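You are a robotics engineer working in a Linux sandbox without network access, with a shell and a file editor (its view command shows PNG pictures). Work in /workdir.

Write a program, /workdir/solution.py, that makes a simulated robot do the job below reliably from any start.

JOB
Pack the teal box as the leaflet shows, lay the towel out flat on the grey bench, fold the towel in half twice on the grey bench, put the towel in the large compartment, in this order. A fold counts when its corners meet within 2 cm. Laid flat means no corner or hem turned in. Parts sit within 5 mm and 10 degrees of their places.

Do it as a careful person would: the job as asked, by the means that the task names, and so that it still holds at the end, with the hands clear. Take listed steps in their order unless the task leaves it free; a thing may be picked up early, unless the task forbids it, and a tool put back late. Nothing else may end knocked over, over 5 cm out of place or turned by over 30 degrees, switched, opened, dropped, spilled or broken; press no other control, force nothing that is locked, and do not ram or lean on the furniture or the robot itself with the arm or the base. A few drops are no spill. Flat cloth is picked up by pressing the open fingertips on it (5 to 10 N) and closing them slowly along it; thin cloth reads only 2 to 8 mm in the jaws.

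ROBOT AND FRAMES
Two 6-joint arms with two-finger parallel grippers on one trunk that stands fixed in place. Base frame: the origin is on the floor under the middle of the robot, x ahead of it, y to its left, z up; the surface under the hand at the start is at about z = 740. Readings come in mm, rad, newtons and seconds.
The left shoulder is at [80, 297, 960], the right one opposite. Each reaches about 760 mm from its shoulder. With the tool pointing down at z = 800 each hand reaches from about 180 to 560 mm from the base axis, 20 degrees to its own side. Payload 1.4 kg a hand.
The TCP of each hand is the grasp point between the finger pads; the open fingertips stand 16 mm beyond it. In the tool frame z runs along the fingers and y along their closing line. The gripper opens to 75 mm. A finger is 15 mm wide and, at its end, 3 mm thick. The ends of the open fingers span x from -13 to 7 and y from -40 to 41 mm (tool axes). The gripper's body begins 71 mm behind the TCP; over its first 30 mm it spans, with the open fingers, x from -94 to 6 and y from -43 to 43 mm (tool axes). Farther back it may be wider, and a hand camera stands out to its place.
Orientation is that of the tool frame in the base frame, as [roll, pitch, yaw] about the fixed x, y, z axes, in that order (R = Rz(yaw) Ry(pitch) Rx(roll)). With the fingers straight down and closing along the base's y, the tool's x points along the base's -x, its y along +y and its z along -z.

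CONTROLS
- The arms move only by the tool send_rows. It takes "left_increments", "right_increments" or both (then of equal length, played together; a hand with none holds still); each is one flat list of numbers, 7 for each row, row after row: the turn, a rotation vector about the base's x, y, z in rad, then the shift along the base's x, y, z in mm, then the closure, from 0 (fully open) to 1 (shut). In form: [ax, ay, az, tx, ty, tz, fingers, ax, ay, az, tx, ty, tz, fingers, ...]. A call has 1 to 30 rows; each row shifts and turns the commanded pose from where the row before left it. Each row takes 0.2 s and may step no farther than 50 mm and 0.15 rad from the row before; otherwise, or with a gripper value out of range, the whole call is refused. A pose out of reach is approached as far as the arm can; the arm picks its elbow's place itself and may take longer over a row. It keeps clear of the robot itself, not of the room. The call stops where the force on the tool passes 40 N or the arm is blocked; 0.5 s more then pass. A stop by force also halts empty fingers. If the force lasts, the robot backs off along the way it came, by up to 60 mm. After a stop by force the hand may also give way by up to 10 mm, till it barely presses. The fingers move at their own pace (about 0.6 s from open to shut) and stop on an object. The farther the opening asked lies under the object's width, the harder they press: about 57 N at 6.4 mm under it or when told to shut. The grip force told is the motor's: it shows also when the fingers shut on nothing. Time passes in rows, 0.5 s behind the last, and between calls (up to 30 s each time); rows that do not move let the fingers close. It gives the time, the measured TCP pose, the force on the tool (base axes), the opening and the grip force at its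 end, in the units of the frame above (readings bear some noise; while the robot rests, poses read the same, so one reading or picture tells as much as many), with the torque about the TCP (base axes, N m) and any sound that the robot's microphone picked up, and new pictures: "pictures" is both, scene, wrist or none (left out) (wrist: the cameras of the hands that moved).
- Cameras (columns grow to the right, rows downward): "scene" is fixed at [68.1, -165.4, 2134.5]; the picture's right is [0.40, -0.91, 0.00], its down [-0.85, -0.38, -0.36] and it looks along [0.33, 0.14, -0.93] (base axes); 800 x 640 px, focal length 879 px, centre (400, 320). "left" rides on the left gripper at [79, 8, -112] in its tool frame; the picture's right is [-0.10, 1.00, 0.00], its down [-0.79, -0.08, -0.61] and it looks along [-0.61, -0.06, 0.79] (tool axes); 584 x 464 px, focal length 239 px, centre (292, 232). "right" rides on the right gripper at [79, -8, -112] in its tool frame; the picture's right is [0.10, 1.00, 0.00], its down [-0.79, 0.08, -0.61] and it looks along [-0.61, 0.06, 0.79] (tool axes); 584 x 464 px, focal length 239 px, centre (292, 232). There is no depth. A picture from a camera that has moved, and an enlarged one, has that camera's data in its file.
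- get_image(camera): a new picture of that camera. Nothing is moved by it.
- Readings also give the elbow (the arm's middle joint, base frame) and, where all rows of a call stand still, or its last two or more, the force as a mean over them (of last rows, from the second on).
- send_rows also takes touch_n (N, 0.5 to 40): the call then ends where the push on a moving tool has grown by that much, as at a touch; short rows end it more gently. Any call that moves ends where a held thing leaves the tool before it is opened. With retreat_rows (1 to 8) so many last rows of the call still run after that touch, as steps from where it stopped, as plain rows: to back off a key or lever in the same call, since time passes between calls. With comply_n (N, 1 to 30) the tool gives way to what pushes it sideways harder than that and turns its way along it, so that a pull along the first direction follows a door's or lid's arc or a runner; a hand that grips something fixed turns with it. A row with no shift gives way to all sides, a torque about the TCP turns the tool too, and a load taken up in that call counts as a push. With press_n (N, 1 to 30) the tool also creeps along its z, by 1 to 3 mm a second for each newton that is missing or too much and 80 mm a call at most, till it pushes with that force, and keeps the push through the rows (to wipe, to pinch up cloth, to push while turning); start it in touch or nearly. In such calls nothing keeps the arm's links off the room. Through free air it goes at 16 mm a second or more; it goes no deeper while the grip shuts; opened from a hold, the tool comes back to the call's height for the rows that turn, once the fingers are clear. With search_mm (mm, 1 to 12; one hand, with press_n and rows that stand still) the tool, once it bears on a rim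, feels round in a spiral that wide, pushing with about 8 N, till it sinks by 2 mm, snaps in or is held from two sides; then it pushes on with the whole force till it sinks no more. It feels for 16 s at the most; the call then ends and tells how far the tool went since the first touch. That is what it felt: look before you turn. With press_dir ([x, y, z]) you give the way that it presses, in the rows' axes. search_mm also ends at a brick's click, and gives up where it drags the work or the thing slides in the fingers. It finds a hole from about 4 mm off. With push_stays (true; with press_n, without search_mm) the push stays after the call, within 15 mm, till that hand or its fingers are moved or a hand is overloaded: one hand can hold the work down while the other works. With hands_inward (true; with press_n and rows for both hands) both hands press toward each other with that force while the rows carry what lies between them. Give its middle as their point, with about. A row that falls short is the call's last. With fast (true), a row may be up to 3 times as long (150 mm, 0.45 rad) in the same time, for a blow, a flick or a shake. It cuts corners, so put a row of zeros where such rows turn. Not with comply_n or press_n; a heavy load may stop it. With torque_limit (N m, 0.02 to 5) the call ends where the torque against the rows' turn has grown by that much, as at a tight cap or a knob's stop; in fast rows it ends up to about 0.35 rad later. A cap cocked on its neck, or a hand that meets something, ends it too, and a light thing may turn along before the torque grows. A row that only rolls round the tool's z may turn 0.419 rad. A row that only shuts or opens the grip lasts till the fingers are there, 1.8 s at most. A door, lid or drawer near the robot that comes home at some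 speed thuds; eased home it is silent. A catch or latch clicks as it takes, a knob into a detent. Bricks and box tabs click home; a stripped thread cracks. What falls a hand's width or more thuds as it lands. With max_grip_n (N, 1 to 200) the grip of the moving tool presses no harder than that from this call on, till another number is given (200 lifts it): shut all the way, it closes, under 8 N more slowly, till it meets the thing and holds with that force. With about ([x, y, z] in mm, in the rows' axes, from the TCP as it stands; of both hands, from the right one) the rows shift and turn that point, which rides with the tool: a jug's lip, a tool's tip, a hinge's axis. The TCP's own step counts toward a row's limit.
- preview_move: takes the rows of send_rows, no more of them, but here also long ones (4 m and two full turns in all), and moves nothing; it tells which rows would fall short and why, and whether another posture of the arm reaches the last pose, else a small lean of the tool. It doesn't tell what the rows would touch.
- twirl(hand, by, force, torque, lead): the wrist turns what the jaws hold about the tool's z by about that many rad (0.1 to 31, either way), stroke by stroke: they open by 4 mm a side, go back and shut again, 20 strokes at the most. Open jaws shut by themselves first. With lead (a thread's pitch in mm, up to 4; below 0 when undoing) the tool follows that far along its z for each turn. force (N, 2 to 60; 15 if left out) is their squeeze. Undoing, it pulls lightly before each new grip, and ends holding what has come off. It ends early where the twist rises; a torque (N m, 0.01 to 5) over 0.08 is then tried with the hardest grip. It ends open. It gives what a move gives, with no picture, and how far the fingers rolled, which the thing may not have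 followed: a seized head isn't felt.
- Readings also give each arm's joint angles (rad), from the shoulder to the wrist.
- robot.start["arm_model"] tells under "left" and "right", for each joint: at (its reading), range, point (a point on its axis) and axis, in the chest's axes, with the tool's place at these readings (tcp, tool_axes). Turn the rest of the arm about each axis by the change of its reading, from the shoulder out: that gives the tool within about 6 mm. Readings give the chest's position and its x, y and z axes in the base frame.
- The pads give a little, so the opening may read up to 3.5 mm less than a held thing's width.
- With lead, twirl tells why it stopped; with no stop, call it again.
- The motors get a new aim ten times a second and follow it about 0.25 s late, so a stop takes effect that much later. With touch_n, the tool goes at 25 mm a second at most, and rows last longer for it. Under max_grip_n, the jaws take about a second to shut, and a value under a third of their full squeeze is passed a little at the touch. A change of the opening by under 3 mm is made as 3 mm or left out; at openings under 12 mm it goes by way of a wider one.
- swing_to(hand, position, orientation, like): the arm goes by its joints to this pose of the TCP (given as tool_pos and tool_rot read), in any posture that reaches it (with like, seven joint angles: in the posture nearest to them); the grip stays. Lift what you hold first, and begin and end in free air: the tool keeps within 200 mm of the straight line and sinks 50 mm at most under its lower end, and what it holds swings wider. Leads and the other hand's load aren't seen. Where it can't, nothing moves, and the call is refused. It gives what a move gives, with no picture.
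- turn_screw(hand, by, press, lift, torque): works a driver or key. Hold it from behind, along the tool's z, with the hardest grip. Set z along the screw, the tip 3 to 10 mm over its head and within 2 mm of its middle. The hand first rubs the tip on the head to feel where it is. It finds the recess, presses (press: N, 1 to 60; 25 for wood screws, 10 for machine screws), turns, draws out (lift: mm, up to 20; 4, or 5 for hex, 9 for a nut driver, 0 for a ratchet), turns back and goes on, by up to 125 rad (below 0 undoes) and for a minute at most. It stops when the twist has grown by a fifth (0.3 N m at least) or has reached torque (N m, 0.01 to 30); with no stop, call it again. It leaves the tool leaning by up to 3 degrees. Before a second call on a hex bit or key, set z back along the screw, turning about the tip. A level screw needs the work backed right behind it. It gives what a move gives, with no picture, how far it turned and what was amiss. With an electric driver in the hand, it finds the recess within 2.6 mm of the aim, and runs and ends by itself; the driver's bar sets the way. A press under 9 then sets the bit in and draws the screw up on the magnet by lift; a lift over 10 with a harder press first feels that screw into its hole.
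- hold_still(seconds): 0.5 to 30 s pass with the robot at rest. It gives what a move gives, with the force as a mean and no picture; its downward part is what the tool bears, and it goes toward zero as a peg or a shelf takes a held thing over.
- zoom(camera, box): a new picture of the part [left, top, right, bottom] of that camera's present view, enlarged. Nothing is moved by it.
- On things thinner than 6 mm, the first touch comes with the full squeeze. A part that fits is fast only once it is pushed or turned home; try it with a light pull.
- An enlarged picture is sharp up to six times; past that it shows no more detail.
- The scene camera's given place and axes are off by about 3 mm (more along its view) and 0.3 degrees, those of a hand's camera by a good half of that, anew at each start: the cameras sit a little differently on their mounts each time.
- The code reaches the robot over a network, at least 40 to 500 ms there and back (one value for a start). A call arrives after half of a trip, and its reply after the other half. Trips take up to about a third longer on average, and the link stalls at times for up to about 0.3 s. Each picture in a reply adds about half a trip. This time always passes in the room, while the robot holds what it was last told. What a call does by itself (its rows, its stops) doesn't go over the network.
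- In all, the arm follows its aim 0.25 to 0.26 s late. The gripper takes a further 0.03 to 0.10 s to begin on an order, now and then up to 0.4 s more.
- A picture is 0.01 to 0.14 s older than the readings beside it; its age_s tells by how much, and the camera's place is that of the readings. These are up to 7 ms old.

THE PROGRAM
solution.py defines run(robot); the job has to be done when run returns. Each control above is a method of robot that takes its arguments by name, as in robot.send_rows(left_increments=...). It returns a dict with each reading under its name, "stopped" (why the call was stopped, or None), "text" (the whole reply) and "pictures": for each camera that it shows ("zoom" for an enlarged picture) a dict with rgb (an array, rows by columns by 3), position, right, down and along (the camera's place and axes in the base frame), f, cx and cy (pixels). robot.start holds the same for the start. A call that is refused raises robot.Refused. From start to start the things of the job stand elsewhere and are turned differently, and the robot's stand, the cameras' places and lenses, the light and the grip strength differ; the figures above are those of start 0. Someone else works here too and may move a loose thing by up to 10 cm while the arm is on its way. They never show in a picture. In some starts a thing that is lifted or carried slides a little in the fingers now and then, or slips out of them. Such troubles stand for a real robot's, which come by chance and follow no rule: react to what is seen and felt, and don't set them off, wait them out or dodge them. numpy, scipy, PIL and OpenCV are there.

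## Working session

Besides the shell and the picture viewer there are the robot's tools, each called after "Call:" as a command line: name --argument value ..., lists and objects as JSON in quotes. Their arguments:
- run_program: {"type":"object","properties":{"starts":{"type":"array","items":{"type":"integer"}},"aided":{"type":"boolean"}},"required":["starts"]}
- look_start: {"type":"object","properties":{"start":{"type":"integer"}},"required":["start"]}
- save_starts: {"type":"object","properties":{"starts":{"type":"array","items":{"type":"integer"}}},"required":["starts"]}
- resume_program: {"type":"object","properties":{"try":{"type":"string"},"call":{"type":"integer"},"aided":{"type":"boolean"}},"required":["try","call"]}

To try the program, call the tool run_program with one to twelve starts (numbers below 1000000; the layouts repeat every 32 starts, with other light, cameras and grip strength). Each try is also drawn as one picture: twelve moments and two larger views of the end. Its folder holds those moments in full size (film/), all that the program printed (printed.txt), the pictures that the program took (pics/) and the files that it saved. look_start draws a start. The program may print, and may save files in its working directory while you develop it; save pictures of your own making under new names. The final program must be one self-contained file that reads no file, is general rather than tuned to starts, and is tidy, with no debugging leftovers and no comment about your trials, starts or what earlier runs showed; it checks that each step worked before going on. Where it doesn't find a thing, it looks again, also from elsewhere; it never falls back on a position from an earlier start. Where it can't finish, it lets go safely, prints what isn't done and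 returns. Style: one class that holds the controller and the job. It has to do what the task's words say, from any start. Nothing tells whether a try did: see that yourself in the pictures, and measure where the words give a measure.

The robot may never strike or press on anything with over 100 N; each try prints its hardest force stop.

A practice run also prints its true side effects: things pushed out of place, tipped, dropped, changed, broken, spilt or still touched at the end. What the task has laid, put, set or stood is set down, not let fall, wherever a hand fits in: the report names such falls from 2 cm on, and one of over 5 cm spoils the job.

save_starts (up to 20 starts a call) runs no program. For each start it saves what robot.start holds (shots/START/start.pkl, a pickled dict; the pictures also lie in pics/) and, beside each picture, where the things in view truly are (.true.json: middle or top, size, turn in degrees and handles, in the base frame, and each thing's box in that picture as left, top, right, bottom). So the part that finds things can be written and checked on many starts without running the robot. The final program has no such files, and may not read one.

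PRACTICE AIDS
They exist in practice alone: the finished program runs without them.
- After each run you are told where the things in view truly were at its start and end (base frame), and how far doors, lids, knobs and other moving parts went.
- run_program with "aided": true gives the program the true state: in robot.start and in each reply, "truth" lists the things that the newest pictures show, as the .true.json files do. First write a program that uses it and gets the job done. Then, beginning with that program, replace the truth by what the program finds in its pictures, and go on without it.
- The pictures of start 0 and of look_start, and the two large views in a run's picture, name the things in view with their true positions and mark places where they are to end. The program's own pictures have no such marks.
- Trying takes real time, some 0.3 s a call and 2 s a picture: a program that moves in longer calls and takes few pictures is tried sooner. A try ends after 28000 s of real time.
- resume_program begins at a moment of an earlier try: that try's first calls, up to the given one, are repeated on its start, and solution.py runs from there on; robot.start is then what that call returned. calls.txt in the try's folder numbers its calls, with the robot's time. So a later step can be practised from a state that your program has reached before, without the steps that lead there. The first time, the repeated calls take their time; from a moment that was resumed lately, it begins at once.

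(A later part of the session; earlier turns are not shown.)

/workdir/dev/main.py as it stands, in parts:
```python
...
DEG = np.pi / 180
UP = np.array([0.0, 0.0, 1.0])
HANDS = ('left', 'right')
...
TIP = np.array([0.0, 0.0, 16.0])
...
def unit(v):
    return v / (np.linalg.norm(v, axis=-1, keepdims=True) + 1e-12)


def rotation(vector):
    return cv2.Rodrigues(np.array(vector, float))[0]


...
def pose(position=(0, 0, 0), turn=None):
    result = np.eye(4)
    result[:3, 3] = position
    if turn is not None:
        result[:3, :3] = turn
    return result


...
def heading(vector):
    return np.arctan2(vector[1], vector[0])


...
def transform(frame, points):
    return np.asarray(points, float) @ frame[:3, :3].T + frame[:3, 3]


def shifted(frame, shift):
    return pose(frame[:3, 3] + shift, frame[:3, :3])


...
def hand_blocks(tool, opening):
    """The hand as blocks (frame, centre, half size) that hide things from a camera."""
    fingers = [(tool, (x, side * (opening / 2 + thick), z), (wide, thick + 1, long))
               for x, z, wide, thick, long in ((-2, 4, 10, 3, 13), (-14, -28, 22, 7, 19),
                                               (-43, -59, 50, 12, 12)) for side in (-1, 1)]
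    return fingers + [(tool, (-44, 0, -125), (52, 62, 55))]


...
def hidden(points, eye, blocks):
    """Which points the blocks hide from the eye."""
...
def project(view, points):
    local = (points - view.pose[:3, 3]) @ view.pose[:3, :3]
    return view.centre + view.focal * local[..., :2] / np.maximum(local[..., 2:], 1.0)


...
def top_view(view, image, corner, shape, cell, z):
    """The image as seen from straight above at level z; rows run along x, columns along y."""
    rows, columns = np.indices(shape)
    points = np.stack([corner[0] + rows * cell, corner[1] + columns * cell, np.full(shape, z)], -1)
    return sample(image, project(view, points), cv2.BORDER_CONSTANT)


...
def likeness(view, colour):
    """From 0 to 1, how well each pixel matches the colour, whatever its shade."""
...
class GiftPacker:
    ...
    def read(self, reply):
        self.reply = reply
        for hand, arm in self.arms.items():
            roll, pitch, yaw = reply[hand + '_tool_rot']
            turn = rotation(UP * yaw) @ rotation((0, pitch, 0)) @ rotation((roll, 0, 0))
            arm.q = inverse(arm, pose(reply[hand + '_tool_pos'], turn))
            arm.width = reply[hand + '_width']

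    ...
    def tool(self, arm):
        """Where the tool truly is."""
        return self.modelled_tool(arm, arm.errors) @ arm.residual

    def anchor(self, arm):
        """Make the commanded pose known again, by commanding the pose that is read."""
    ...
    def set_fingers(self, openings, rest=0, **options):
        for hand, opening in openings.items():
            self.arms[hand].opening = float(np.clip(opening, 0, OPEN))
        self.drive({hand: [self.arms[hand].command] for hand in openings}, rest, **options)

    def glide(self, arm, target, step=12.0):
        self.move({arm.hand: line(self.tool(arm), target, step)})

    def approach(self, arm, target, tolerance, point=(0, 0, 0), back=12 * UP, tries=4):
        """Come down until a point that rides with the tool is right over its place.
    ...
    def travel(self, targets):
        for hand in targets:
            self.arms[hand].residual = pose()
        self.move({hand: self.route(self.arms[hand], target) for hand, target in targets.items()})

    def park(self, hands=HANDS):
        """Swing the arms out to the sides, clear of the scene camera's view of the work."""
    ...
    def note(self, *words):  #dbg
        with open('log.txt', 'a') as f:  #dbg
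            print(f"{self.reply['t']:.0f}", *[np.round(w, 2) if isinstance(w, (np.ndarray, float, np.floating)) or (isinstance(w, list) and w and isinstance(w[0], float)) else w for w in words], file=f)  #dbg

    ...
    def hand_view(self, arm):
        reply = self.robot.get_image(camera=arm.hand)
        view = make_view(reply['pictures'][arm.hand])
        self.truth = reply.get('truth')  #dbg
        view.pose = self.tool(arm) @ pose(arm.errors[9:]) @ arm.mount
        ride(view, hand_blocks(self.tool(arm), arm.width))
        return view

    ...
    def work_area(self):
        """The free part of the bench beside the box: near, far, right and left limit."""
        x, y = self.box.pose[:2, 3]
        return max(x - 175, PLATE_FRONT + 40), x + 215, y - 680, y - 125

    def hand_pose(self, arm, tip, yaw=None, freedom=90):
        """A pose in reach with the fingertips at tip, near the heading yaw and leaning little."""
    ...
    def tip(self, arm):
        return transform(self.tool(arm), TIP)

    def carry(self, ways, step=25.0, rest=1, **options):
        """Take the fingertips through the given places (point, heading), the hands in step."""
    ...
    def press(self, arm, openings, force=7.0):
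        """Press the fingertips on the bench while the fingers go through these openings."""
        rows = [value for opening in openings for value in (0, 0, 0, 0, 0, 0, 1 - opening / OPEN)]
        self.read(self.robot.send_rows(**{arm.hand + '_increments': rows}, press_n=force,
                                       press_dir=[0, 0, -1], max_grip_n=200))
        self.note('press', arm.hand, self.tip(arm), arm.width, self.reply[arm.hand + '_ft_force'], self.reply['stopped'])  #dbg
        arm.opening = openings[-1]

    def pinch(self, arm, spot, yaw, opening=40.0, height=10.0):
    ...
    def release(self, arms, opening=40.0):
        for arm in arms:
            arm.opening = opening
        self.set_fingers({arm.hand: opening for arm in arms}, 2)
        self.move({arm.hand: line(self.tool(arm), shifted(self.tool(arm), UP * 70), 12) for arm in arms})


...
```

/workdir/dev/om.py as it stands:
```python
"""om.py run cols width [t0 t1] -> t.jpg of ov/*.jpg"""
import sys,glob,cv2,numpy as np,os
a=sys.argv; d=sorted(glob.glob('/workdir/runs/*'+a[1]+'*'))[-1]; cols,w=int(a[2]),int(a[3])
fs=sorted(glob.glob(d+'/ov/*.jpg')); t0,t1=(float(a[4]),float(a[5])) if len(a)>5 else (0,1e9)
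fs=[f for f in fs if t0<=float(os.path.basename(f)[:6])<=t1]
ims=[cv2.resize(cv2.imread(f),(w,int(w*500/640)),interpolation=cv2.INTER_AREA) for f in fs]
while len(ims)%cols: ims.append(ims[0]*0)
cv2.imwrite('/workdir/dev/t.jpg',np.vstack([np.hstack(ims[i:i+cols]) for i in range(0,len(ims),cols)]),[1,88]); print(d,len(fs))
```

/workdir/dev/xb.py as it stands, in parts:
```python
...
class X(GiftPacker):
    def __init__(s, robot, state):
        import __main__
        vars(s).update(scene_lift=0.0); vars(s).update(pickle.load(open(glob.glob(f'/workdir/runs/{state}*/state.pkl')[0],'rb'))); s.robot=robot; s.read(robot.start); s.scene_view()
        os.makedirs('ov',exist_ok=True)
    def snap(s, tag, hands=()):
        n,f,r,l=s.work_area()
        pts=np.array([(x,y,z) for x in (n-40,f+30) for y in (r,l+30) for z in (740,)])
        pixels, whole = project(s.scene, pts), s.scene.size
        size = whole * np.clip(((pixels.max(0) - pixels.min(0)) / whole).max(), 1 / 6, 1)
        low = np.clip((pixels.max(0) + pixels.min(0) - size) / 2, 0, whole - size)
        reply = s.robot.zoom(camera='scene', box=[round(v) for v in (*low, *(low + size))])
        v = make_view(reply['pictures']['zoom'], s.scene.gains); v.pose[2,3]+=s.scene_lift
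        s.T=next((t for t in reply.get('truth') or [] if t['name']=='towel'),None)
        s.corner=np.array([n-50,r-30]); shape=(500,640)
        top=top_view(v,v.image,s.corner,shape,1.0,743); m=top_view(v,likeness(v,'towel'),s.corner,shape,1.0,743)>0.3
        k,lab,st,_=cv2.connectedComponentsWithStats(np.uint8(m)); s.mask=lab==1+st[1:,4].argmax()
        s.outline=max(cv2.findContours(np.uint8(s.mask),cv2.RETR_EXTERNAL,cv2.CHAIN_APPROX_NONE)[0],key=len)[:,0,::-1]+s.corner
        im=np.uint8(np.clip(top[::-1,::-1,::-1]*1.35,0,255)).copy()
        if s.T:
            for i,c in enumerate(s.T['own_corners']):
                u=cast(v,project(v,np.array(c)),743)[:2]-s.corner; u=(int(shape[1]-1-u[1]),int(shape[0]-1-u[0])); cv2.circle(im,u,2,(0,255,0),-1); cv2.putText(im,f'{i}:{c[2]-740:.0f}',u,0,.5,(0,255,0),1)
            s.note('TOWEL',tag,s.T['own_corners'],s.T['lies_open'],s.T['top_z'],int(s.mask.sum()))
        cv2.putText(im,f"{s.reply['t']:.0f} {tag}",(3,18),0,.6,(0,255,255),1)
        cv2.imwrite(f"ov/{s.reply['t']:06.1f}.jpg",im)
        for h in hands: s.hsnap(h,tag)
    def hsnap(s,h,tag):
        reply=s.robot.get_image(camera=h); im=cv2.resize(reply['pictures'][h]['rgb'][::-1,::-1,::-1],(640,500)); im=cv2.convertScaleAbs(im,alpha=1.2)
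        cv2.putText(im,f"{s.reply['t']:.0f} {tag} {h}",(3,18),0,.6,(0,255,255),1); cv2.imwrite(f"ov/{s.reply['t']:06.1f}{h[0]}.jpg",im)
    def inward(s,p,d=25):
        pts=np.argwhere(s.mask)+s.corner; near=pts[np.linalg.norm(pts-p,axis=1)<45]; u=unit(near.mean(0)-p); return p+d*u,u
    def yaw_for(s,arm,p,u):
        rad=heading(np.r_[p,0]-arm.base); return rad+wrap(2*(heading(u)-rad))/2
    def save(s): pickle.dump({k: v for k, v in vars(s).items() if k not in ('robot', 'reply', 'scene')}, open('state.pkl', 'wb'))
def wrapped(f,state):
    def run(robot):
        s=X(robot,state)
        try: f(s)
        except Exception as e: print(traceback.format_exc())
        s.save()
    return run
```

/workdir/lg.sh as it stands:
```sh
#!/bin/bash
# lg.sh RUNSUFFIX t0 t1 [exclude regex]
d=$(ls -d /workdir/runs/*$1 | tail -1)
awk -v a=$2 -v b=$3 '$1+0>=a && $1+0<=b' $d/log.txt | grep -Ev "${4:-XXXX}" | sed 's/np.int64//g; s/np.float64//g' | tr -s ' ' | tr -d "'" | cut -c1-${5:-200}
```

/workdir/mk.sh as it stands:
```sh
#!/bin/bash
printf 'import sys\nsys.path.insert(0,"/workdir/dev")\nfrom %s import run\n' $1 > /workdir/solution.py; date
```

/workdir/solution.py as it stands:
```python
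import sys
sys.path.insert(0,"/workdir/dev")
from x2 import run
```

View /workdir/dev/t.jpg

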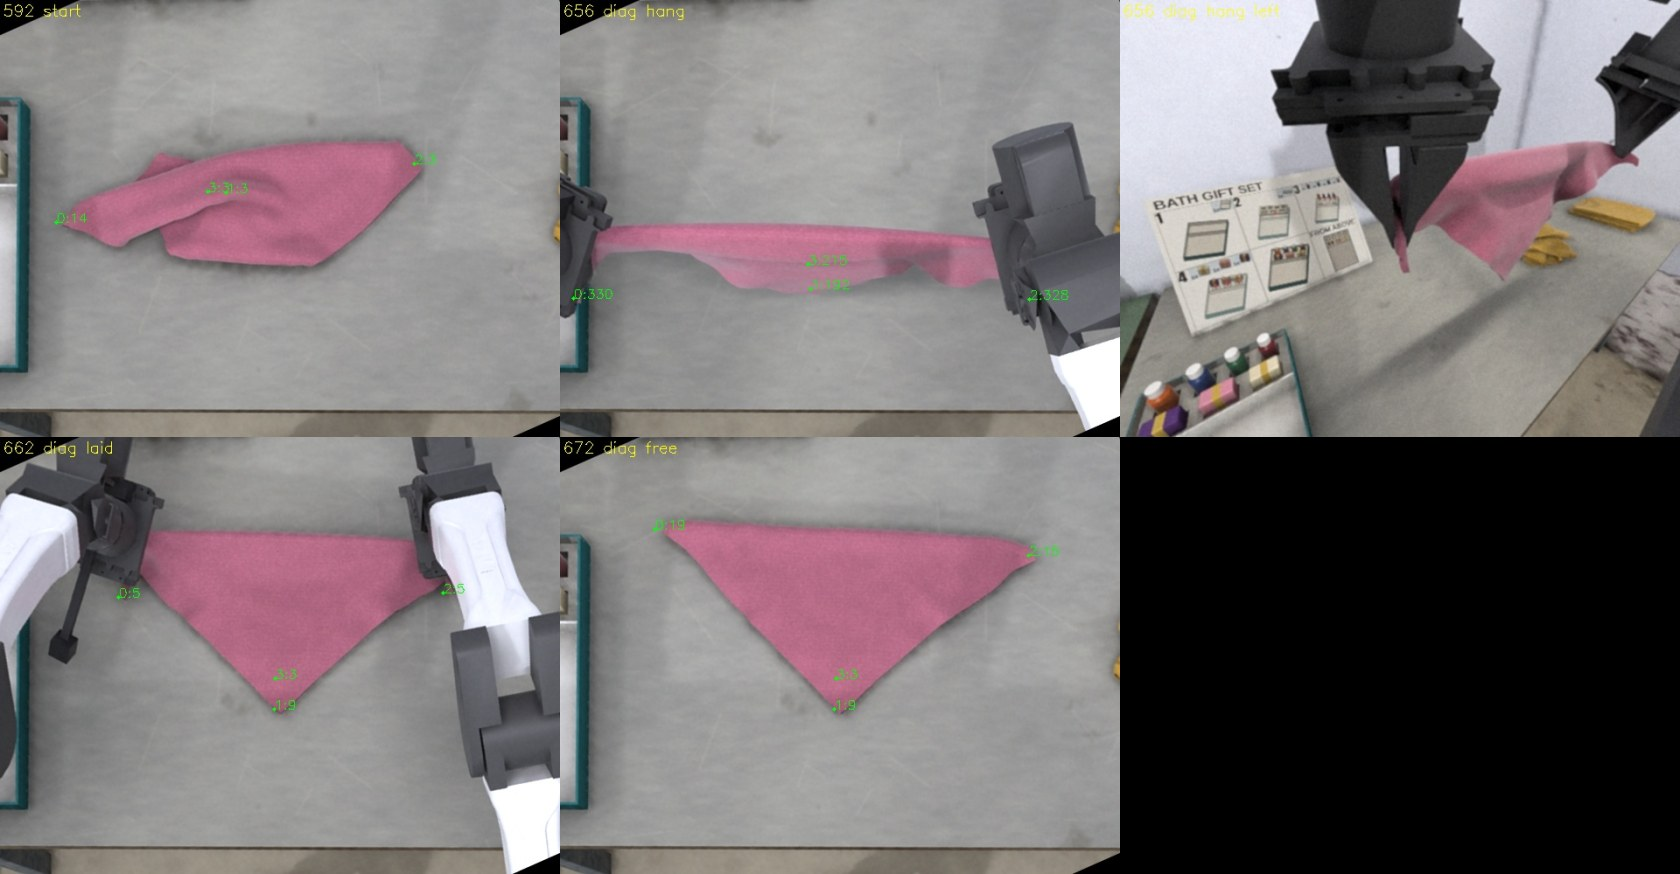

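```bash
cd /workdir; python - <<'E'
import re
s=open('dev/xb.py').read()
s=s.replace("        for h in hands: s.hsnap(h,tag)","        s.save(f\"st_{s.reply['t']:.0f}.pkl\")\n        for h in hands: s.hsnap(h,tag)")
s=s.replace("def save(s): pickle.dump","def save(s,name='state.pkl'): pickle.dump").replace("open('state.pkl', 'wb')","open(name, 'wb')")
s=s.replace("glob.glob(f'/workdir/runs/{state}*/state.pkl')[0]","glob.glob(f'/workdir/runs/{state}' if '/' in state else f'/workdir/runs/{state}*/state.pkl')[0]")
s=s.replace("print(traceback.format_exc())","print(repr(e),traceback.extract_tb(e.__traceback__)[-1]); s.note(traceback.format_exc())")
s=s.replace("    def save(","""    def quad(s):
        c=cv2.boxPoints(cv2.minAreaRect(np.float32(s.outline))); m=c.mean(0)
        q=np.array([s.outline[(s.outline@unit(k-m)).argmax()] for k in c])
        return [q[((q-m)@d).argmax()] for d in ((-1,1),(-1,-1),(1,1),(1,-1))]
    def save(""")
open('dev/xb.py','w').write(s)
E
cat > dev/x3.py <<'E'
from xb import *
S=(('left',1),('right',-1))
def f(s):
    L,R=s.arms['left'],s.arms['right']; n,fa,r,l=s.work_area(); my=(r+l)/2
    for a in (L,R): a.opening=40; s.anchor(a)
    s.snap('start'); gs=[]
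    for arm,p in ((L,s.outline[s.outline[:,1].argmax()]),(R,s.outline[s.outline[:,0].argmin()])):
        g,u=s.inward(p); s.pinch(arm,g,s.yaw_for(arm,g,u)); gs.append(g)
    s.carry({'left':[((*gs[0],800),None)],'right':[((*gs[1],800),None)]})
    d=245; x=n+60
    s.carry({h:[((x+60,my+k*d/2,950),None),((x,my+k*d/2,1080),None)] for h,k in S}); s.snap('hang')
    s.carry({h:[((x-20,my+k*d/2,1030),None),((x+165,my+k*d/2,830),None),((x+300,my+k*d/2,752),None)] for h,k in S})
    s.release([L,R]); s.park(); s.snap('free')
    q=s.quad(); gs=[]
    for arm,p in ((L,q[0]),(R,q[1])):
        g,u=s.inward(p,28); s.pinch(arm,g,heading(u)); gs.append(g)
    d=252; x=n+35
    s.carry({h:[((*g,790),-k*.7),((x+200,my+k*d/2,950),-k*.6),((x+320,my+k*d/2,1060),-k*.5)] for (h,k),g in zip(S,gs)}); s.snap('hang')
    s.carry({h:[((x+320,my+k*d/2,1020),-k*.5),((x+140,my+k*d/2,820),-k*.7),((x+30,my+k*d/2,760),-k*.78),((x,my+k*d/2,748),-k*.78)] for h,k in S})
    s.release([L,R]); s.park(); s.snap('flat')
    q=s.quad(); gs=[]; ts=[]; s.note('quad',np.array(q))
    for arm,p,t in ((L,q[0],q[2]),(R,q[1],q[3])):
        g,u=s.inward(p,28); s.pinch(arm,g,heading(u)); gs.append(g); ts.append(s.inward(t,28)[0])
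    s.carry({h:[((*(g*.9+t*.1),775),-k*.78),((*(g+t)/2,855),-k*.78),((*(g*.15+t*.85),800),-k*.78),((*t,758),-k*.78)] for (h,k),g,t in zip(S,gs,ts)},15)
    s.snap('folding',['left']); s.set_fingers({'left':40,'right':40},2); s.hsnap('left','open')
    s.release([L,R]); s.park(); s.snap('half')
run=wrapped(f,'022_start0')
E
./mk.sh x3; grep -n "67[12]\.[0-9] s" runs/022_start0/calls.txt
```

```text
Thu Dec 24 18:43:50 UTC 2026
347:347 671.7 s send_rows
348:348 671.9 s zoom
```

Call:
resume_program --try "022_start0" --call 348 --aided true

```text
start 0: the program ran to its end; ended at 776 s after 36 calls; force stops 0; side effects: face towel is still touched; picture: runs/023_start0/film.png
truly, at the start (base frame, mm): foam inlay middle [635.0, 134.0, 750.0], turned 85.0 degrees; orange lotion bottle middle [376.0, 214.0, 772.0], turned 136.0 degrees; blue lotion bottle middle [534.0, 235.0, 772.0], turned -24.0 degrees; green lotion bottle middle [272.0, 22.0, 772.0], turned -104.0 degrees; red lotion bottle middle [483.0, 174.0, 772.0], turned 137.0 degrees; purple wrapped soap middle [333.0, 145.0, 762.0], turned 62.0 degrees; pink wrapped soap middle [491.0, 114.0, 762.0], turned 138.0 degrees; cream wrapped soap middle [290.0, 210.0, 762.0], turned 22.0 degrees; towel middle [428.0, -43.0, 762.0], its own corners [[413.0, 33.0, 766.0], [473.0, -33.0, 743.0], [455.0, 34.0, 743.0], [333.0, -156.0, 744.0]], 27% lying open; grey bench top [595.0, -230.0, 740.0], turned -90.0 degrees; large compartment top [392.0, 380.0, 744.0], turned -90.0 degrees; teal box middle [440.0, 380.0, 758.0], turned -90.0 degrees; pink sample box middle [445.0, 605.0, 748.0], turned 0.0 degrees; white mailer right inner wall middle [310.0, 621.0, 741.0], turned to 0.0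 degrees (shut 90.0, open 0.0)
truly, at the end (base frame, mm): foam inlay middle [538.0, 378.0, 754.0], turned -90.0 degrees; orange lotion bottle middle [559.0, 448.0, 776.0], turned 106.0 degrees; blue lotion bottle middle [560.0, 403.0, 776.0], turned -8.0 degrees; green lotion bottle middle [558.0, 354.0, 776.0], turned 15.0 degrees; red lotion bottle middle [558.0, 308.0, 776.0], turned -177.0 degrees; purple wrapped soap middle [516.0, 441.0, 766.0], turned 90.0 degrees; pink wrapped soap middle [517.0, 378.0, 766.0], turned 90.0 degrees; cream wrapped soap middle [516.0, 315.0, 766.0], turned 90.0 degrees; towel middle [516.0, -5.0, 748.0], its own corners [[605.0, 125.0, 763.0], [603.0, -165.0, 772.0], [356.0, -131.0, 777.0], [400.0, 156.0, 752.0]], 82% lying open; grey bench top [595.0, -230.0, 740.0], turned -90.0 degrees; large compartment top [390.0, 379.0, 744.0], turned -90.0 degrees; teal box middle [438.0, 379.0, 758.0], turned -90.0 degrees; yellow t-shirt middle [497.0, -440.0, 762.0], its own corners (two of the hem, then the upper outer ends) [[447.0, -463.0, 743.0], [501.0, -434.0, 742.0], [530.0, -502.0, 741.0], [453.0, -325.0, 741.0]], the middle of its top edge [543.0, -405.0, 742.0], 22% lying open; gift box leaflet middle [807.0, 234.0, 873.0], turned -88.0 degrees
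truly, parts that move: white mailer right inner wall turns from 90 (shut) to 0 (open) degrees: 0 at the start, 0 to 0 on the way, 0 at the end; white mailer right front ear turns from 90 (shut) to 0 (open) degrees: -0 at the start, -0 to -0 on the way, -0 at the end; white mailer right wall top turns from 90 (shut) to 0 (open) degrees: 0 at the start, 0 to 0 on the way, 0 at the end; white mailer right outer wall turns from 90 (shut) to 0 (open) degrees: -0 at the start, -0 to -0 on the way, -0 at the end; white mailer front wall turns from 90 (shut) to 0 (open) degrees: 0 at the start, 0 to 0 on the way, 0 at the end
Setback('the arm was stopped: stopped in row 4 (left hand): the held thing left the tool; the commanded pose is now the measured one') <FrameSummary file /workdir/dev/main.py, line 873 in play>
```

```bash
cd /workdir; ./lg.sh 023_start0 0 9999 'approach|press'; python dev/om.py 023 3 560
```

```text
674 TOWEL start [[598.0, 189.0, 759.0], [396.0, -13.0, 749.0], [569.0, -234.0, 755.0], [433.0, -14.0, 743.0]] 0.55 759.0 47859
684 pinch left [598.4 159.7] -68.99 30.0
700 pinch right [418.3 -20.1] -1.19 5.0
720 TOWEL hang [[306.0, 114.0, 1102.0], [295.0, -152.0, 1080.0], [273.0, -146.0, 816.0], [315.0, 135.0, 837.0]] 0.18 1102.0 30452
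735 TOWEL free [[630.0, 127.0, 762.0], [617.0, -157.0, 771.0], [357.0, -133.0, 743.0], [414.0, 159.0, 752.0]] 0.86 771.0 75783
744 pinch left [426.6 129.3] -59.32 0.0
760 pinch right [ 374.6 -121.7] 37.17 0.0
774 halt stopped in row 4 (left hand): the held thing left the tool; the commanded pose is now the measured one []
775 Traceback (most recent call last):
 File "/workdir/dev/xb.py", line 46, in run
 try: f(s)
 ~^^^
 File "/workdir/dev/x3.py", line 18, in f
 s.carry({h:[((*g,790),-k*.7),((x+200,my+k*d/2,950),-k*.6),((x+320,my+k*d/2,1060),-k*.5)] for (h,k),g in zip(S,gs)}); s.snap(hang)
 ~~~~~~~^^^^^^^^^^^^^^^^^^^^^^^^^^^^^^^^^^^^^^^^^^^^^^^^^^^^^^^^^^^^^^^^^^^^^^^^^^^^^^^^^^^^^^^^^^^^^^^^^^^^^^^^^^^^
 File "/workdir/dev/main.py", line 1487, in carry
 self.move(paths, rest, **options)
 ~~~~~~~~~^^^^^^^^^^^^^^^^^^^^^^^^
 File "/workdir/dev/main.py", line 902, in move
 self.drive({hand: self.commands(self.arms[hand], path) for hand, path in paths.items()},
 ~~~~~~~~~~^^^^^^^^^^^^^^^^^^^^^^^^^^^^^^^^^^^^^^^^^^^^^^^^^^^^^^^^^^^^^^^^^^^^^^^^^^^^^^
 rest, **options)
 ^^^^^^^^^^^^^^^^
 File "/workdir/dev/main.py", line 881, in drive
 if self.play(commands, rest, options):
 ~~~~~~~~~^^^^^^^^^^^^^^^^^^^^^^^^^
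 File "/workdir/dev/main.py", line 873, in play
 raise Setback(fthe arm was stopped: {stopped})
main.Setback: the arm was stopped: stopped in row 4 (left hand): the held thing left the tool; the commanded pose is now the measured one

/workdir/runs/023_start0 3
```

```bash
cd /workdir; ./lg.sh 023_start0 0 9999 'approach' | grep press; ls runs/023_start0/film; cp runs/023_start0/film/$(ls runs/023_start0/film | grep -v json | tail -1) /tmp/a.png; python - <<'E'
import cv2,glob,numpy as np
a=cv2.imread('/workdir/dev/t.jpg'); fs=sorted(glob.glob('/workdir/runs/023_start0/film/*.*g'))[-6:]
b=[cv2.resize(cv2.imread(f),(560,437)) for f in fs]
cv2.imwrite('/workdir/dev/t.jpg',np.vstack([a,np.hstack(b[:3]),np.hstack(b[3:])]))
E
```

```text
687 press left [600.3 157.3 743.6] 40.6 [-2.4 0.2 6.7] None
691 press left [601.5 158. 743.3] 4.2 [-3. -0.5 8.4] None
703 press right [417.7 -15.5 742.1] 39.9 [-0.9 -1.4 6.6] None
711 press right [420.4 -10. 742.5] 2.8 [-1.5 0.3 8.4] None
747 press left [428.3 129.1 742.5] 39.9 [-1.8 -0.3 7.5] None
752 press left [428.9 129.5 743.1] 0.0 [-0.7 -0.9 7.8] None
763 press right [ 375.5 -120.5 742.5] 40.2 [-1. 1.2 8. ] None
771 press right [ 376.1 -120.2 742.9] 5.2 [-0.5 0.4 7.9] None
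00_592s.png
01_623s.png
02_623s.png
03_656s.png
04_656s.png
05_672s.png
06_672s.png
07_711s.png
08_711s.png
09_752s.png
10_752s.png
11_776s.png
```

View /workdir/dev/t.jpg

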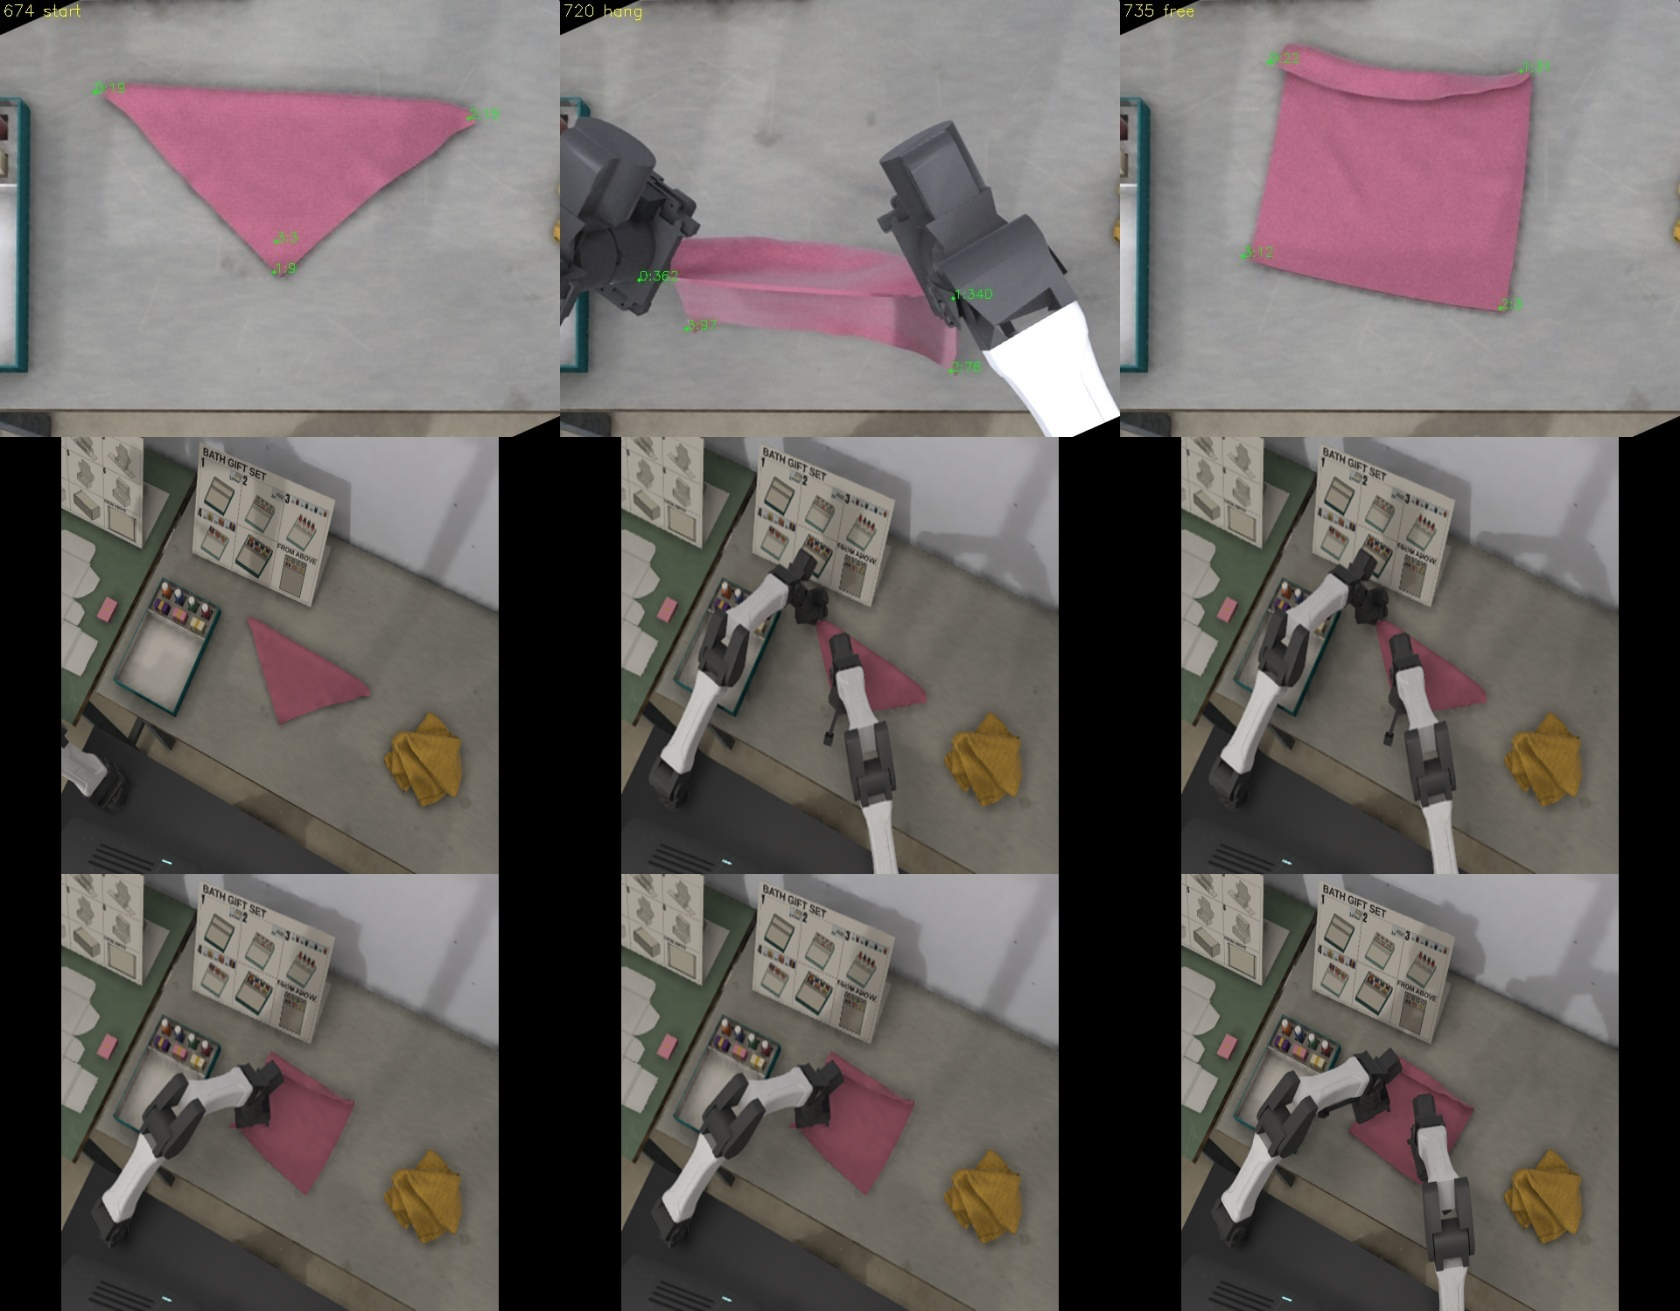

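```bash
cd /workdir; python - <<'E'
s=open('dev/xb.py').read()
s=s.replace("    def save(","""    def sight(s,arm,spot):
        if not hasattr(arm,'gains'): arm.gains=None
        view=s.hand_view(arm); c=np.round(spot[:2])-50
        seen=top_view(view,likeness(view,'towel'),c,(101,101),1.0,743)
        pts=np.c_[np.argwhere(np.ones((101,101)))+c,np.full(101*101,743.)]; px=project(view,pts)
        ok=~hidden(pts,view.pose[:3,3],hand_blocks(s.tool(arm),arm.width))&(px>0).all(1)&(px<view.size-1).all(1)
        ok=np.float32(ok.reshape(101,101)); i,j=np.int32(c-s.corner)-20+50
        exp=np.float32(np.pad(s.mask,50))[i:i+141,j:j+141]
        sc=cv2.matchTemplate(exp,np.float32(seen>.3),cv2.TM_SQDIFF,mask=ok); d=np.indices(sc.shape)-20; sc=sc+0.5*(d**2).sum(0)
        k=np.array(np.unravel_index(sc.argmin(),sc.shape))-20
        s.note('sight',arm.hand,k,float(sc.min()),float(sc[20,20]),float(ok.mean()))
        return np.r_[k,0]
    def csnap(s,h,tag):
        reply=s.robot.zoom(camera=h,box=[162,100,422,307]); im=cv2.resize(reply['pictures']['zoom']['rgb'][::-1,::-1,::-1],(640,500)); im=cv2.convertScaleAbs(im,alpha=1.4)
        cv2.putText(im,f"{s.reply['t']:.0f} {tag}",(3,28),0,1,(0,255,255),2); cv2.imwrite(f"ov/{s.reply['t']:06.1f}{h[0]}.jpg",im)
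    def save(""")
open('dev/xb.py','w').write(s)
E
cat > dev/x4.py <<'E'
from xb import *
def f(s):
    L,R=s.arms['left'],s.arms['right']; q=s.quad()
    for arm,p in ((L,q[0]),(R,q[1])):
      for k,(inset,op,F,steps) in enumerate([(28,40,7,9),(36,50,7,6),(36,36,10,5),(25,66,7,8),(30,28,5,4)]):
        g,u=s.inward(p,inset); arm.opening=op; target=s.hand_pose(arm,np.r_[g,743],heading(u))
        if k==0: s.travel({arm.hand:shifted(target,UP*50)})
        else: s.glide(arm,shifted(target,UP*50))
        off=s.sight(arm,g); target=shifted(target,-off)
        s.approach(arm,shifted(target,UP*8),3.0,tries=2)
        s.press(arm,[op]*8,F); s.csnap(arm.hand,f'{inset} {op} {F}')
        s.press(arm,list(np.linspace(op,0,steps))[1:]+[0],F); s.anchor(arm); s.csnap(arm.hand,f'shut {arm.width}')
        try:
            s.glide(arm,shifted(s.tool(arm),UP*45+np.r_[u*8,0]),8); s.csnap(arm.hand,f'up {arm.width}')
            s.glide(arm,shifted(target,UP*3),8)
        except Setback: s.csnap(arm.hand,'lost')
        s.set_fingers({arm.hand:op},2); s.glide(arm,shifted(s.tool(arm),UP*30),8)
      s.park()
    s.snap('end')
run=wrapped(f,'023_start0/st_735.pkl')
E
./mk.sh x4; grep -n "73[456]\.[0-9] s" runs/023_start0/calls.txt
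```

```text
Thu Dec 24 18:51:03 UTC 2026
370:370 735.2 s send_rows
371:371 735.3 s zoom
```

Call:
resume_program --try "023_start0" --call 371 --aided true

```text
start 0: the program ran to its end; ended at 968 s after 136 calls; force stops 0; side effects: none; picture: runs/024_start0/film.png
truly, at the start (base frame, mm): foam inlay middle [635.0, 134.0, 750.0], turned 85.0 degrees; orange lotion bottle middle [376.0, 214.0, 772.0], turned 136.0 degrees; blue lotion bottle middle [534.0, 235.0, 772.0], turned -24.0 degrees; green lotion bottle middle [272.0, 22.0, 772.0], turned -104.0 degrees; red lotion bottle middle [483.0, 174.0, 772.0], turned 137.0 degrees; purple wrapped soap middle [333.0, 145.0, 762.0], turned 62.0 degrees; pink wrapped soap middle [491.0, 114.0, 762.0], turned 138.0 degrees; cream wrapped soap middle [290.0, 210.0, 762.0], turned 22.0 degrees; towel middle [428.0, -43.0, 762.0], its own corners [[413.0, 33.0, 766.0], [473.0, -33.0, 743.0], [455.0, 34.0, 743.0], [333.0, -156.0, 744.0]], 27% lying open; grey bench top [595.0, -230.0, 740.0], turned -90.0 degrees; large compartment top [392.0, 380.0, 744.0], turned -90.0 degrees; teal box middle [440.0, 380.0, 758.0], turned -90.0 degrees; pink sample box middle [445.0, 605.0, 748.0], turned 0.0 degrees; white mailer right inner wall middle [310.0, 621.0, 741.0], turned to 0.0 degrees (shut 90.0, open 0.0)
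truly, at the end (base frame, mm): foam inlay middle [538.0, 378.0, 754.0], turned -90.0 degrees; orange lotion bottle middle [559.0, 448.0, 776.0], turned 106.0 degrees; blue lotion bottle middle [560.0, 403.0, 776.0], turned -8.0 degrees; green lotion bottle middle [558.0, 354.0, 776.0], turned 15.0 degrees; red lotion bottle middle [558.0, 308.0, 776.0], turned -177.0 degrees; purple wrapped soap middle [516.0, 441.0, 766.0], turned 90.0 degrees; pink wrapped soap middle [517.0, 378.0, 766.0], turned 90.0 degrees; cream wrapped soap middle [516.0, 315.0, 766.0], turned 90.0 degrees; towel middle [496.0, 5.0, 746.0], its own corners [[578.0, 135.0, 764.0], [575.0, -153.0, 771.0], [345.0, -118.0, 757.0], [367.0, 157.0, 745.0]], 79% lying open; grey bench top [595.0, -230.0, 740.0], turned -90.0 degrees; large compartment top [390.0, 379.0, 744.0], turned -90.0 degrees; white mailer right inner wall middle [310.0, 621.0, 741.0], turned to 0.0 degrees (shut 90.0, open 0.0); white mailer right wall top middle [310.0, 655.0, 741.0], turned to 0.0 degrees (shut 90.0, open 0.0); white mailer right outer wall middle [310.0, 690.0, 741.0], turned to -0.0 degrees (shut 90.0, open 0.0); white mailer right back ear middle [396.0, 700.0, 741.0], turned to 0.0 degrees (shut 90.0, open 0.0); pink sample box middle [445.0, 605.0, 748.0], turned 0.0 degrees
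truly, parts that move: white mailer right inner wall turns from 90 (shut) to 0 (open) degrees: 0 at the start, 0 to 0 on the way, 0 at the end; white mailer right front ear turns from 90 (shut) to 0 (open) degrees: -0 at the start, -0 to -0 on the way, -0 at the end; white mailer right wall top turns from 90 (shut) to 0 (open) degrees: 0 at the start, 0 to 0 on the way, 0 at the end; white mailer right outer wall turns from 90 (shut) to 0 (open) degrees: -0 at the start, -0 to -0 on the way, -0 at the end; white mailer front wall turns from 90 (shut) to 0 (open) degrees: 0 at the start, 0 to 0 on the way, 0 at the end; white mailer right back ear turns from 90 (shut) to 0 (open) degrees: 0 at the start, 0 to 0 on the way, 0 at the end
```

```bash
cd /workdir; ./lg.sh 024_start0 0 9999 'approach'; python dev/om.py 024 6 300
```

```text
742 sight left [2 2] 57.0 233.0 0.93
747 press left [424. 125.5 742.7] 39.9 [-0.9 -0.4 7.1] None
750 press left [425.7 125.3 744.2] 5.2 [ 0.3 -1. 4.5] stopped in row 7 (left hand): the held thing left the tool; the commanded pose is now the measured one
761 sight left [ 3 -5] 204.0 651.0 0.95
766 press left [428.1 125.5 743.1] 49.7 [-1.5 0.2 6.7] None
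774 press left [429. 126.6 742.7] 3.1 [-1.2 -0.9 8.4] None
784 sight left [13 -5] 354.0 1467.0 0.91
789 press left [418.5 127.6 742.1] 36.0 [-1.6 1.1 9.5] None
792 press left [419.7 128.1 741.9] 3.8 [-0.2 0.5 11.3] None
802 sight left [15 -5] 551.0 1611.0 0.98
807 press left [410.1 135.4 742. ] 65.8 [-0.6 0.5 7. ] None
811 press left [410.6 135.2 742. ] 4.5 [-1.8 0.3 8.9] None
821 sight left [20 -6] 700.0 2095.0 0.92
827 press left [407.9 135. 743.4] 28.0 [-0.9 0.6 6.1] None
833 press left [408. 135.4 743.4] 0.0 [-0.7 0.6 7. ] None
854 sight right [ 9 -18] 425.5 1744.0 0.94
862 press right [ 357.1 -104. 742.6] 40.2 [-0.5 -2. 5.9] None
870 press right [ 358. -103.2 742.4] 6.3 [-1.5 -0.9 8.1] None
884 sight right [ 10 -15] 440.5 1742.0 0.96
890 press right [ 372.3 -102.9 743. ] 50.0 [-0.4 -1.4 7. ] None
892 press right [ 372.6 -102.1 742.6] 5.2 [-0.3 -0.5 10. ] None
902 sight right [ 13 -13] 312.0 1747.0 0.93
907 press right [ 368.5 -105.6 742.4] 36.0 [-0.1 -0.1 9.7] None
910 press right [ 369.5 -106.5 742.2] 4.2 [-1.3 -1.4 10.6] None
921 sight right [ 16 -13] 374.5 1600.0 0.98
926 press right [ 357.5 -112.4 741.8] 66.1 [-0.2 -1.5 7.8] None
935 press right [ 353.2 -105.9 741.8] 4.2 [-1.1 0.5 9.6] None
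946 sight right [ 0 -20] 613.0 1946.0 0.92
951 press right [ 375.4 -101.8 745.1] 28.0 [-2.4 -1.5 5.7] None
953 press right [374.3 -98.1 745.2] 5.6 [-2.2 -2.4 6.6] None
968 TOWEL end [[578.0, 135.0, 764.0], [575.0, -153.0, 771.0], [345.0, -118.0, 757.0], [367.0, 157.0, 745.0]] 0.79 771.0 69204
/workdir/runs/024_start0 31
```

View /workdir/dev/t.jpg

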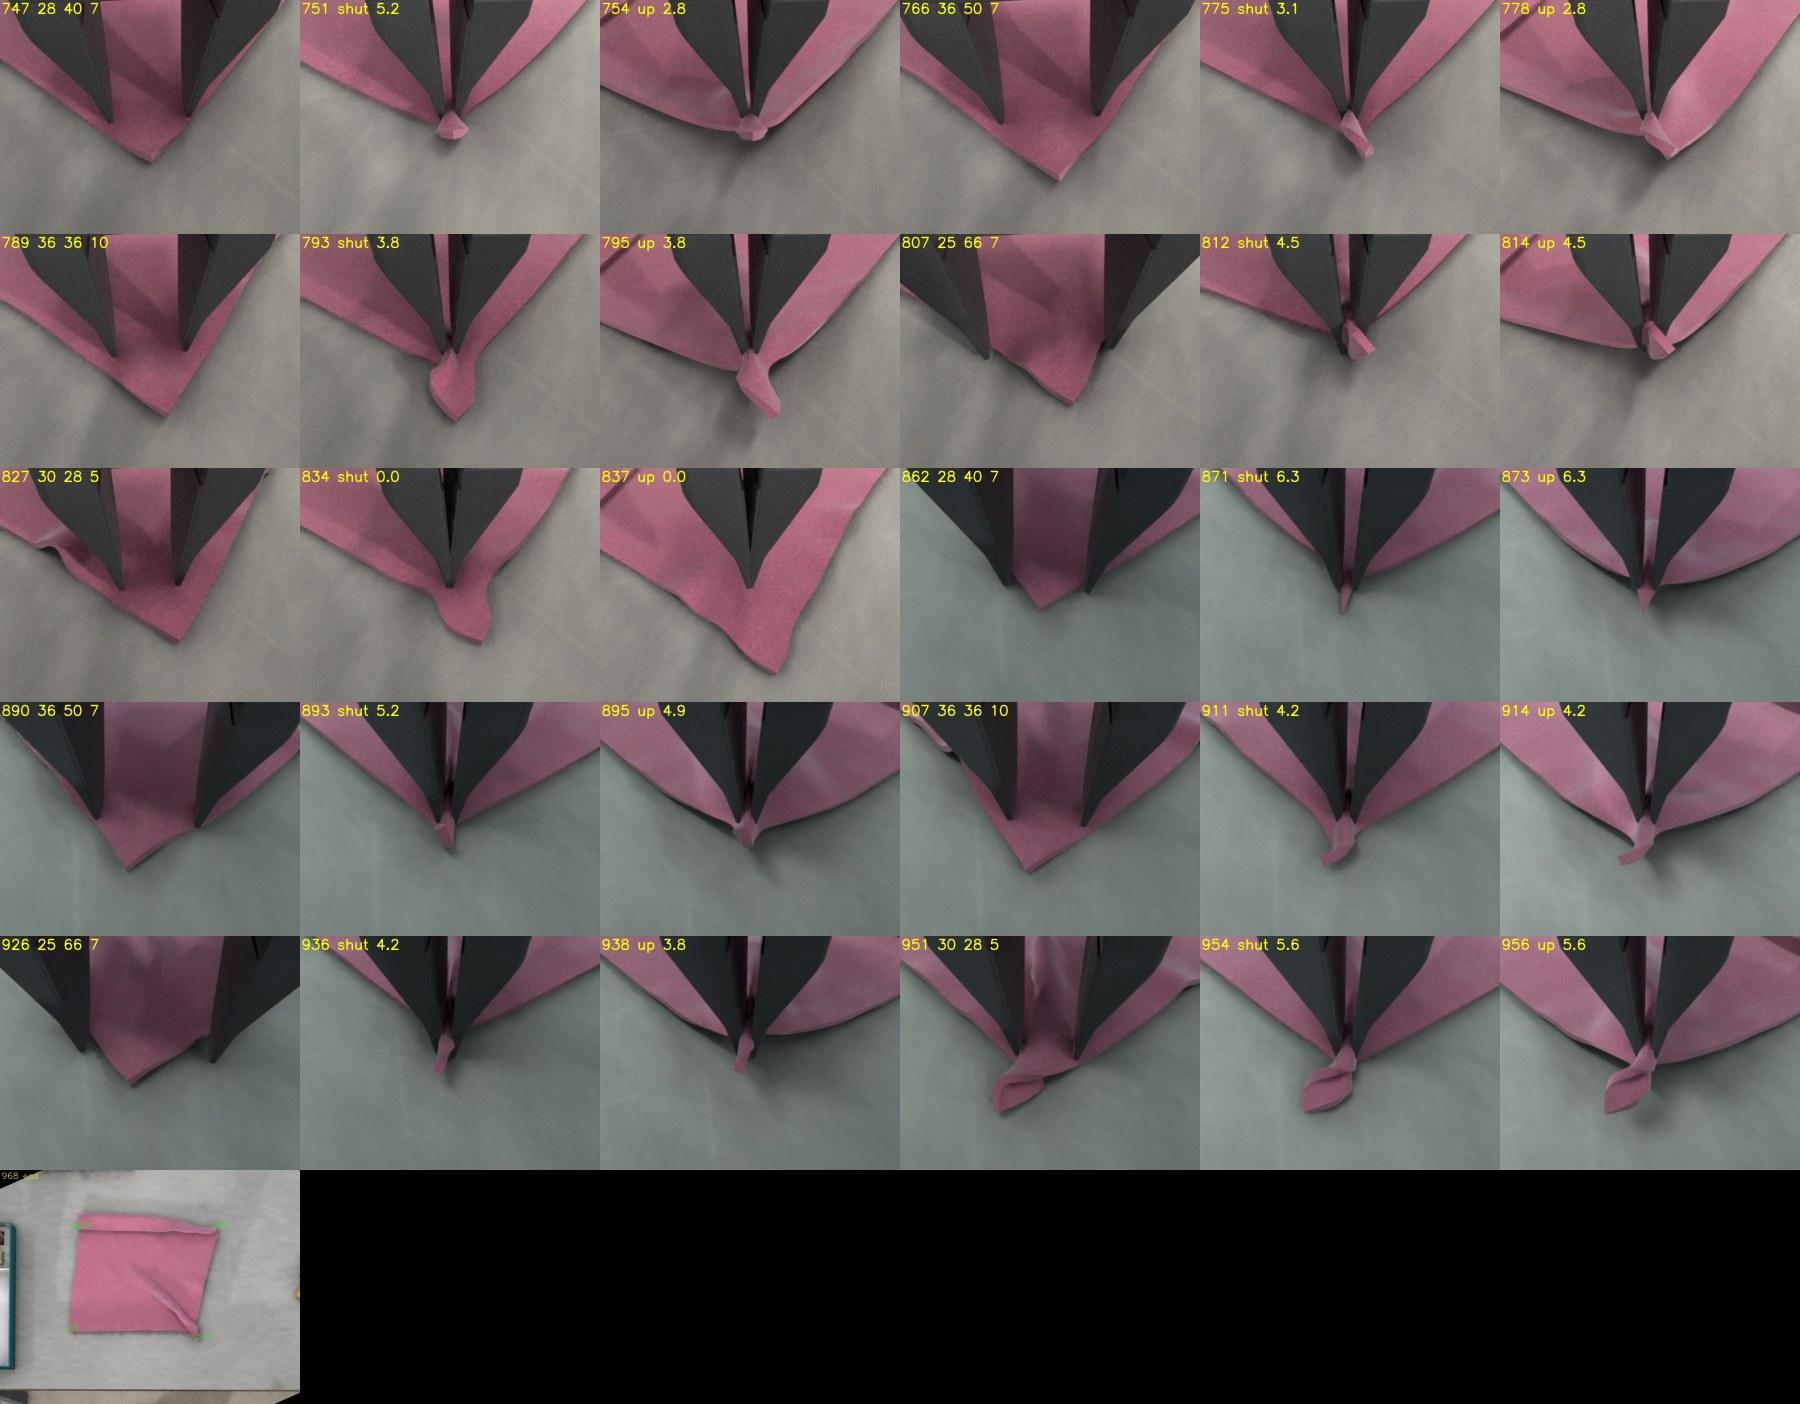

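```bash
cd /workdir; python - <<'E'
s=open('dev/xb.py').read()
s=s.replace("    def save(","""    def cseen(s,arm,guess,out,r=45,level=744):
        view=s.hand_view(arm); c=guess[:2]-r
        seen=top_view(view,likeness(view,'towel'),c,(2*r+1,)*2,1.0,level)>.3
        pts=np.argwhere(cv2.morphologyEx(np.uint8(seen),cv2.MORPH_OPEN,np.ones((2,2))))+c
        if out is None: return pts
        p=pts[(pts@out).argsort()[-4:]].mean(0); s.note('cseen',arm.hand,p,p-guess[:2]); return p
    def shut(s,arm,op,F=7):
        s.press(arm,[op]*8,F); s.press(arm,list(np.linspace(op,0,8))[1:]+[0],F); s.anchor(arm)
    def scoop(s,arm,p,u,inset=24,op=64,level=744,tag=''):
        arm.opening=op; target=s.hand_pose(arm,np.r_[p+u*inset,743],heading(u),20)
        s.travel({arm.hand:shifted(target,UP*50)})
        p2=s.cseen(arm,p,-u,level=level); target=shifted(target,np.r_[p2-p,0])
        s.approach(arm,shifted(target,UP*12),3.0,tries=2); s.shut(arm,op)
        return p2+u*inset
    def save(""")
open('dev/xb.py','w').write(s)
E
cat > dev/x5.py <<'E'
from xb import *
S=(('left',1),('right',-1))
def f(s):
    L,R=s.arms['left'],s.arms['right']; n,fa,r,l=s.work_area(); my=(r+l)/2
    def near():
        q=s.quad(); m=np.mean(q,0); return [s.scoop(arm,p,s.inward(p)[1]) for arm,p in ((L,q[0]),(R,q[1]))]
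    gs=near(); d=260; x=n+35
    s.carry({h:[((*g,790),-k*.78),((x+200,my+k*d/2,950),-k*.6),((x+320,my+k*d/2,1060),-k*.5)] for (h,k),g in zip(S,gs)})
    s.carry({h:[((x+320,my+k*d/2,1020),-k*.5),((x+140,my+k*d/2,820),-k*.7),((x+30,my+k*d/2,760),-k*.78),((x,my+k*d/2,748),-k*.78)] for h,k in S})
    s.release([L,R],60); s.park(); s.snap('flat')
    gs=near(); x0=n+40
    s.carry({h:[((*g,790),-k*.78),((x0+120,my+k*d/2,950),-k*.78),((x0+60,my+k*d/2,1060),-k*.78),((x0-30,my+k*d/2,1050),-k*.78)] for (h,k),g in zip(S,gs)})
    s.carry({h:[((x0-10,my+k*d/2,1020),-k*.78),((x0+175,my+k*d/2,880),-k*.78)] for h,k in S},15); s.snap('z1')
    s.carry({h:[((x0+140,my+k*d/2,860),-k*.78),((x0+75,my+k*d/2,805),-k*.78)] for h,k in S},15); s.snap('z2',HANDS)
    cs=[s.cseen(s.arms[h],np.array([x0,my+k*150]),unit(np.array([-1.,k])),55) for h,k in S]
    s.carry({h:[((*(c+(30,-k*17)),770),-k*.78),((*(c+(17,-k*17)),753),-k*.78)] for (h,k),c in zip(S,cs)},6); s.snap('z3',['left'])
    s.note('tips',s.tip(L),s.tip(R))
    s.release([L,R],50); s.park(); s.snap('half')
    q=s.quad(); p=(q[0]+q[2])/2; u=unit((q[1]+q[3])/2-p); yaw=heading(u)+np.pi/2; op=60
    L.opening=op; target=s.hand_pose(L,np.r_[p+u*(op/2-8),743],yaw,0)
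    lean=rotation(np.r_[-u[1],u[0],0]*-5*DEG); tip=transform(target,TIP); target=pose(tip,lean@target[:3,:3])@pose(-TIP)
    s.travel({'left':shifted(target,UP*50)}); s.approach(L,shifted(target,UP*14),3,tries=2); s.csnap('left','edge')
    s.shut(L,op); s.csnap('left',f'shut {L.width}')
    g=s.tip(L); y0=my+90; x=g[0]
    s.carry({'left':[((x,g[1]-10,790),0),((x,my,950),0),((x,my,1060),0),((x,y0+30,1050),0)]}); s.snap('hang',['left'])
    s.carry({'left':[((x,y0+10,1015),0),((x,y0-175,875),0)]},15); s.snap('z1')
    s.carry({'left':[((x,y0-140,860),0),((x,y0-75,808),0)]},15); s.snap('z2',['left'])
    pts=s.cseen(L,np.array([x-30,y0]),None,60); ye=np.percentile(pts[:,1],99); s.note('edge',ye)
    s.carry({'left':[((x,ye-35,780),0),((x,ye-20,760),0)]},6)
    s.release([L],50); s.park(); s.snap('quarter')
run=wrapped(f,'023_start0/st_735.pkl')
E
./mk.sh x5
```

```text
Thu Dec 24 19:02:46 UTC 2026
```

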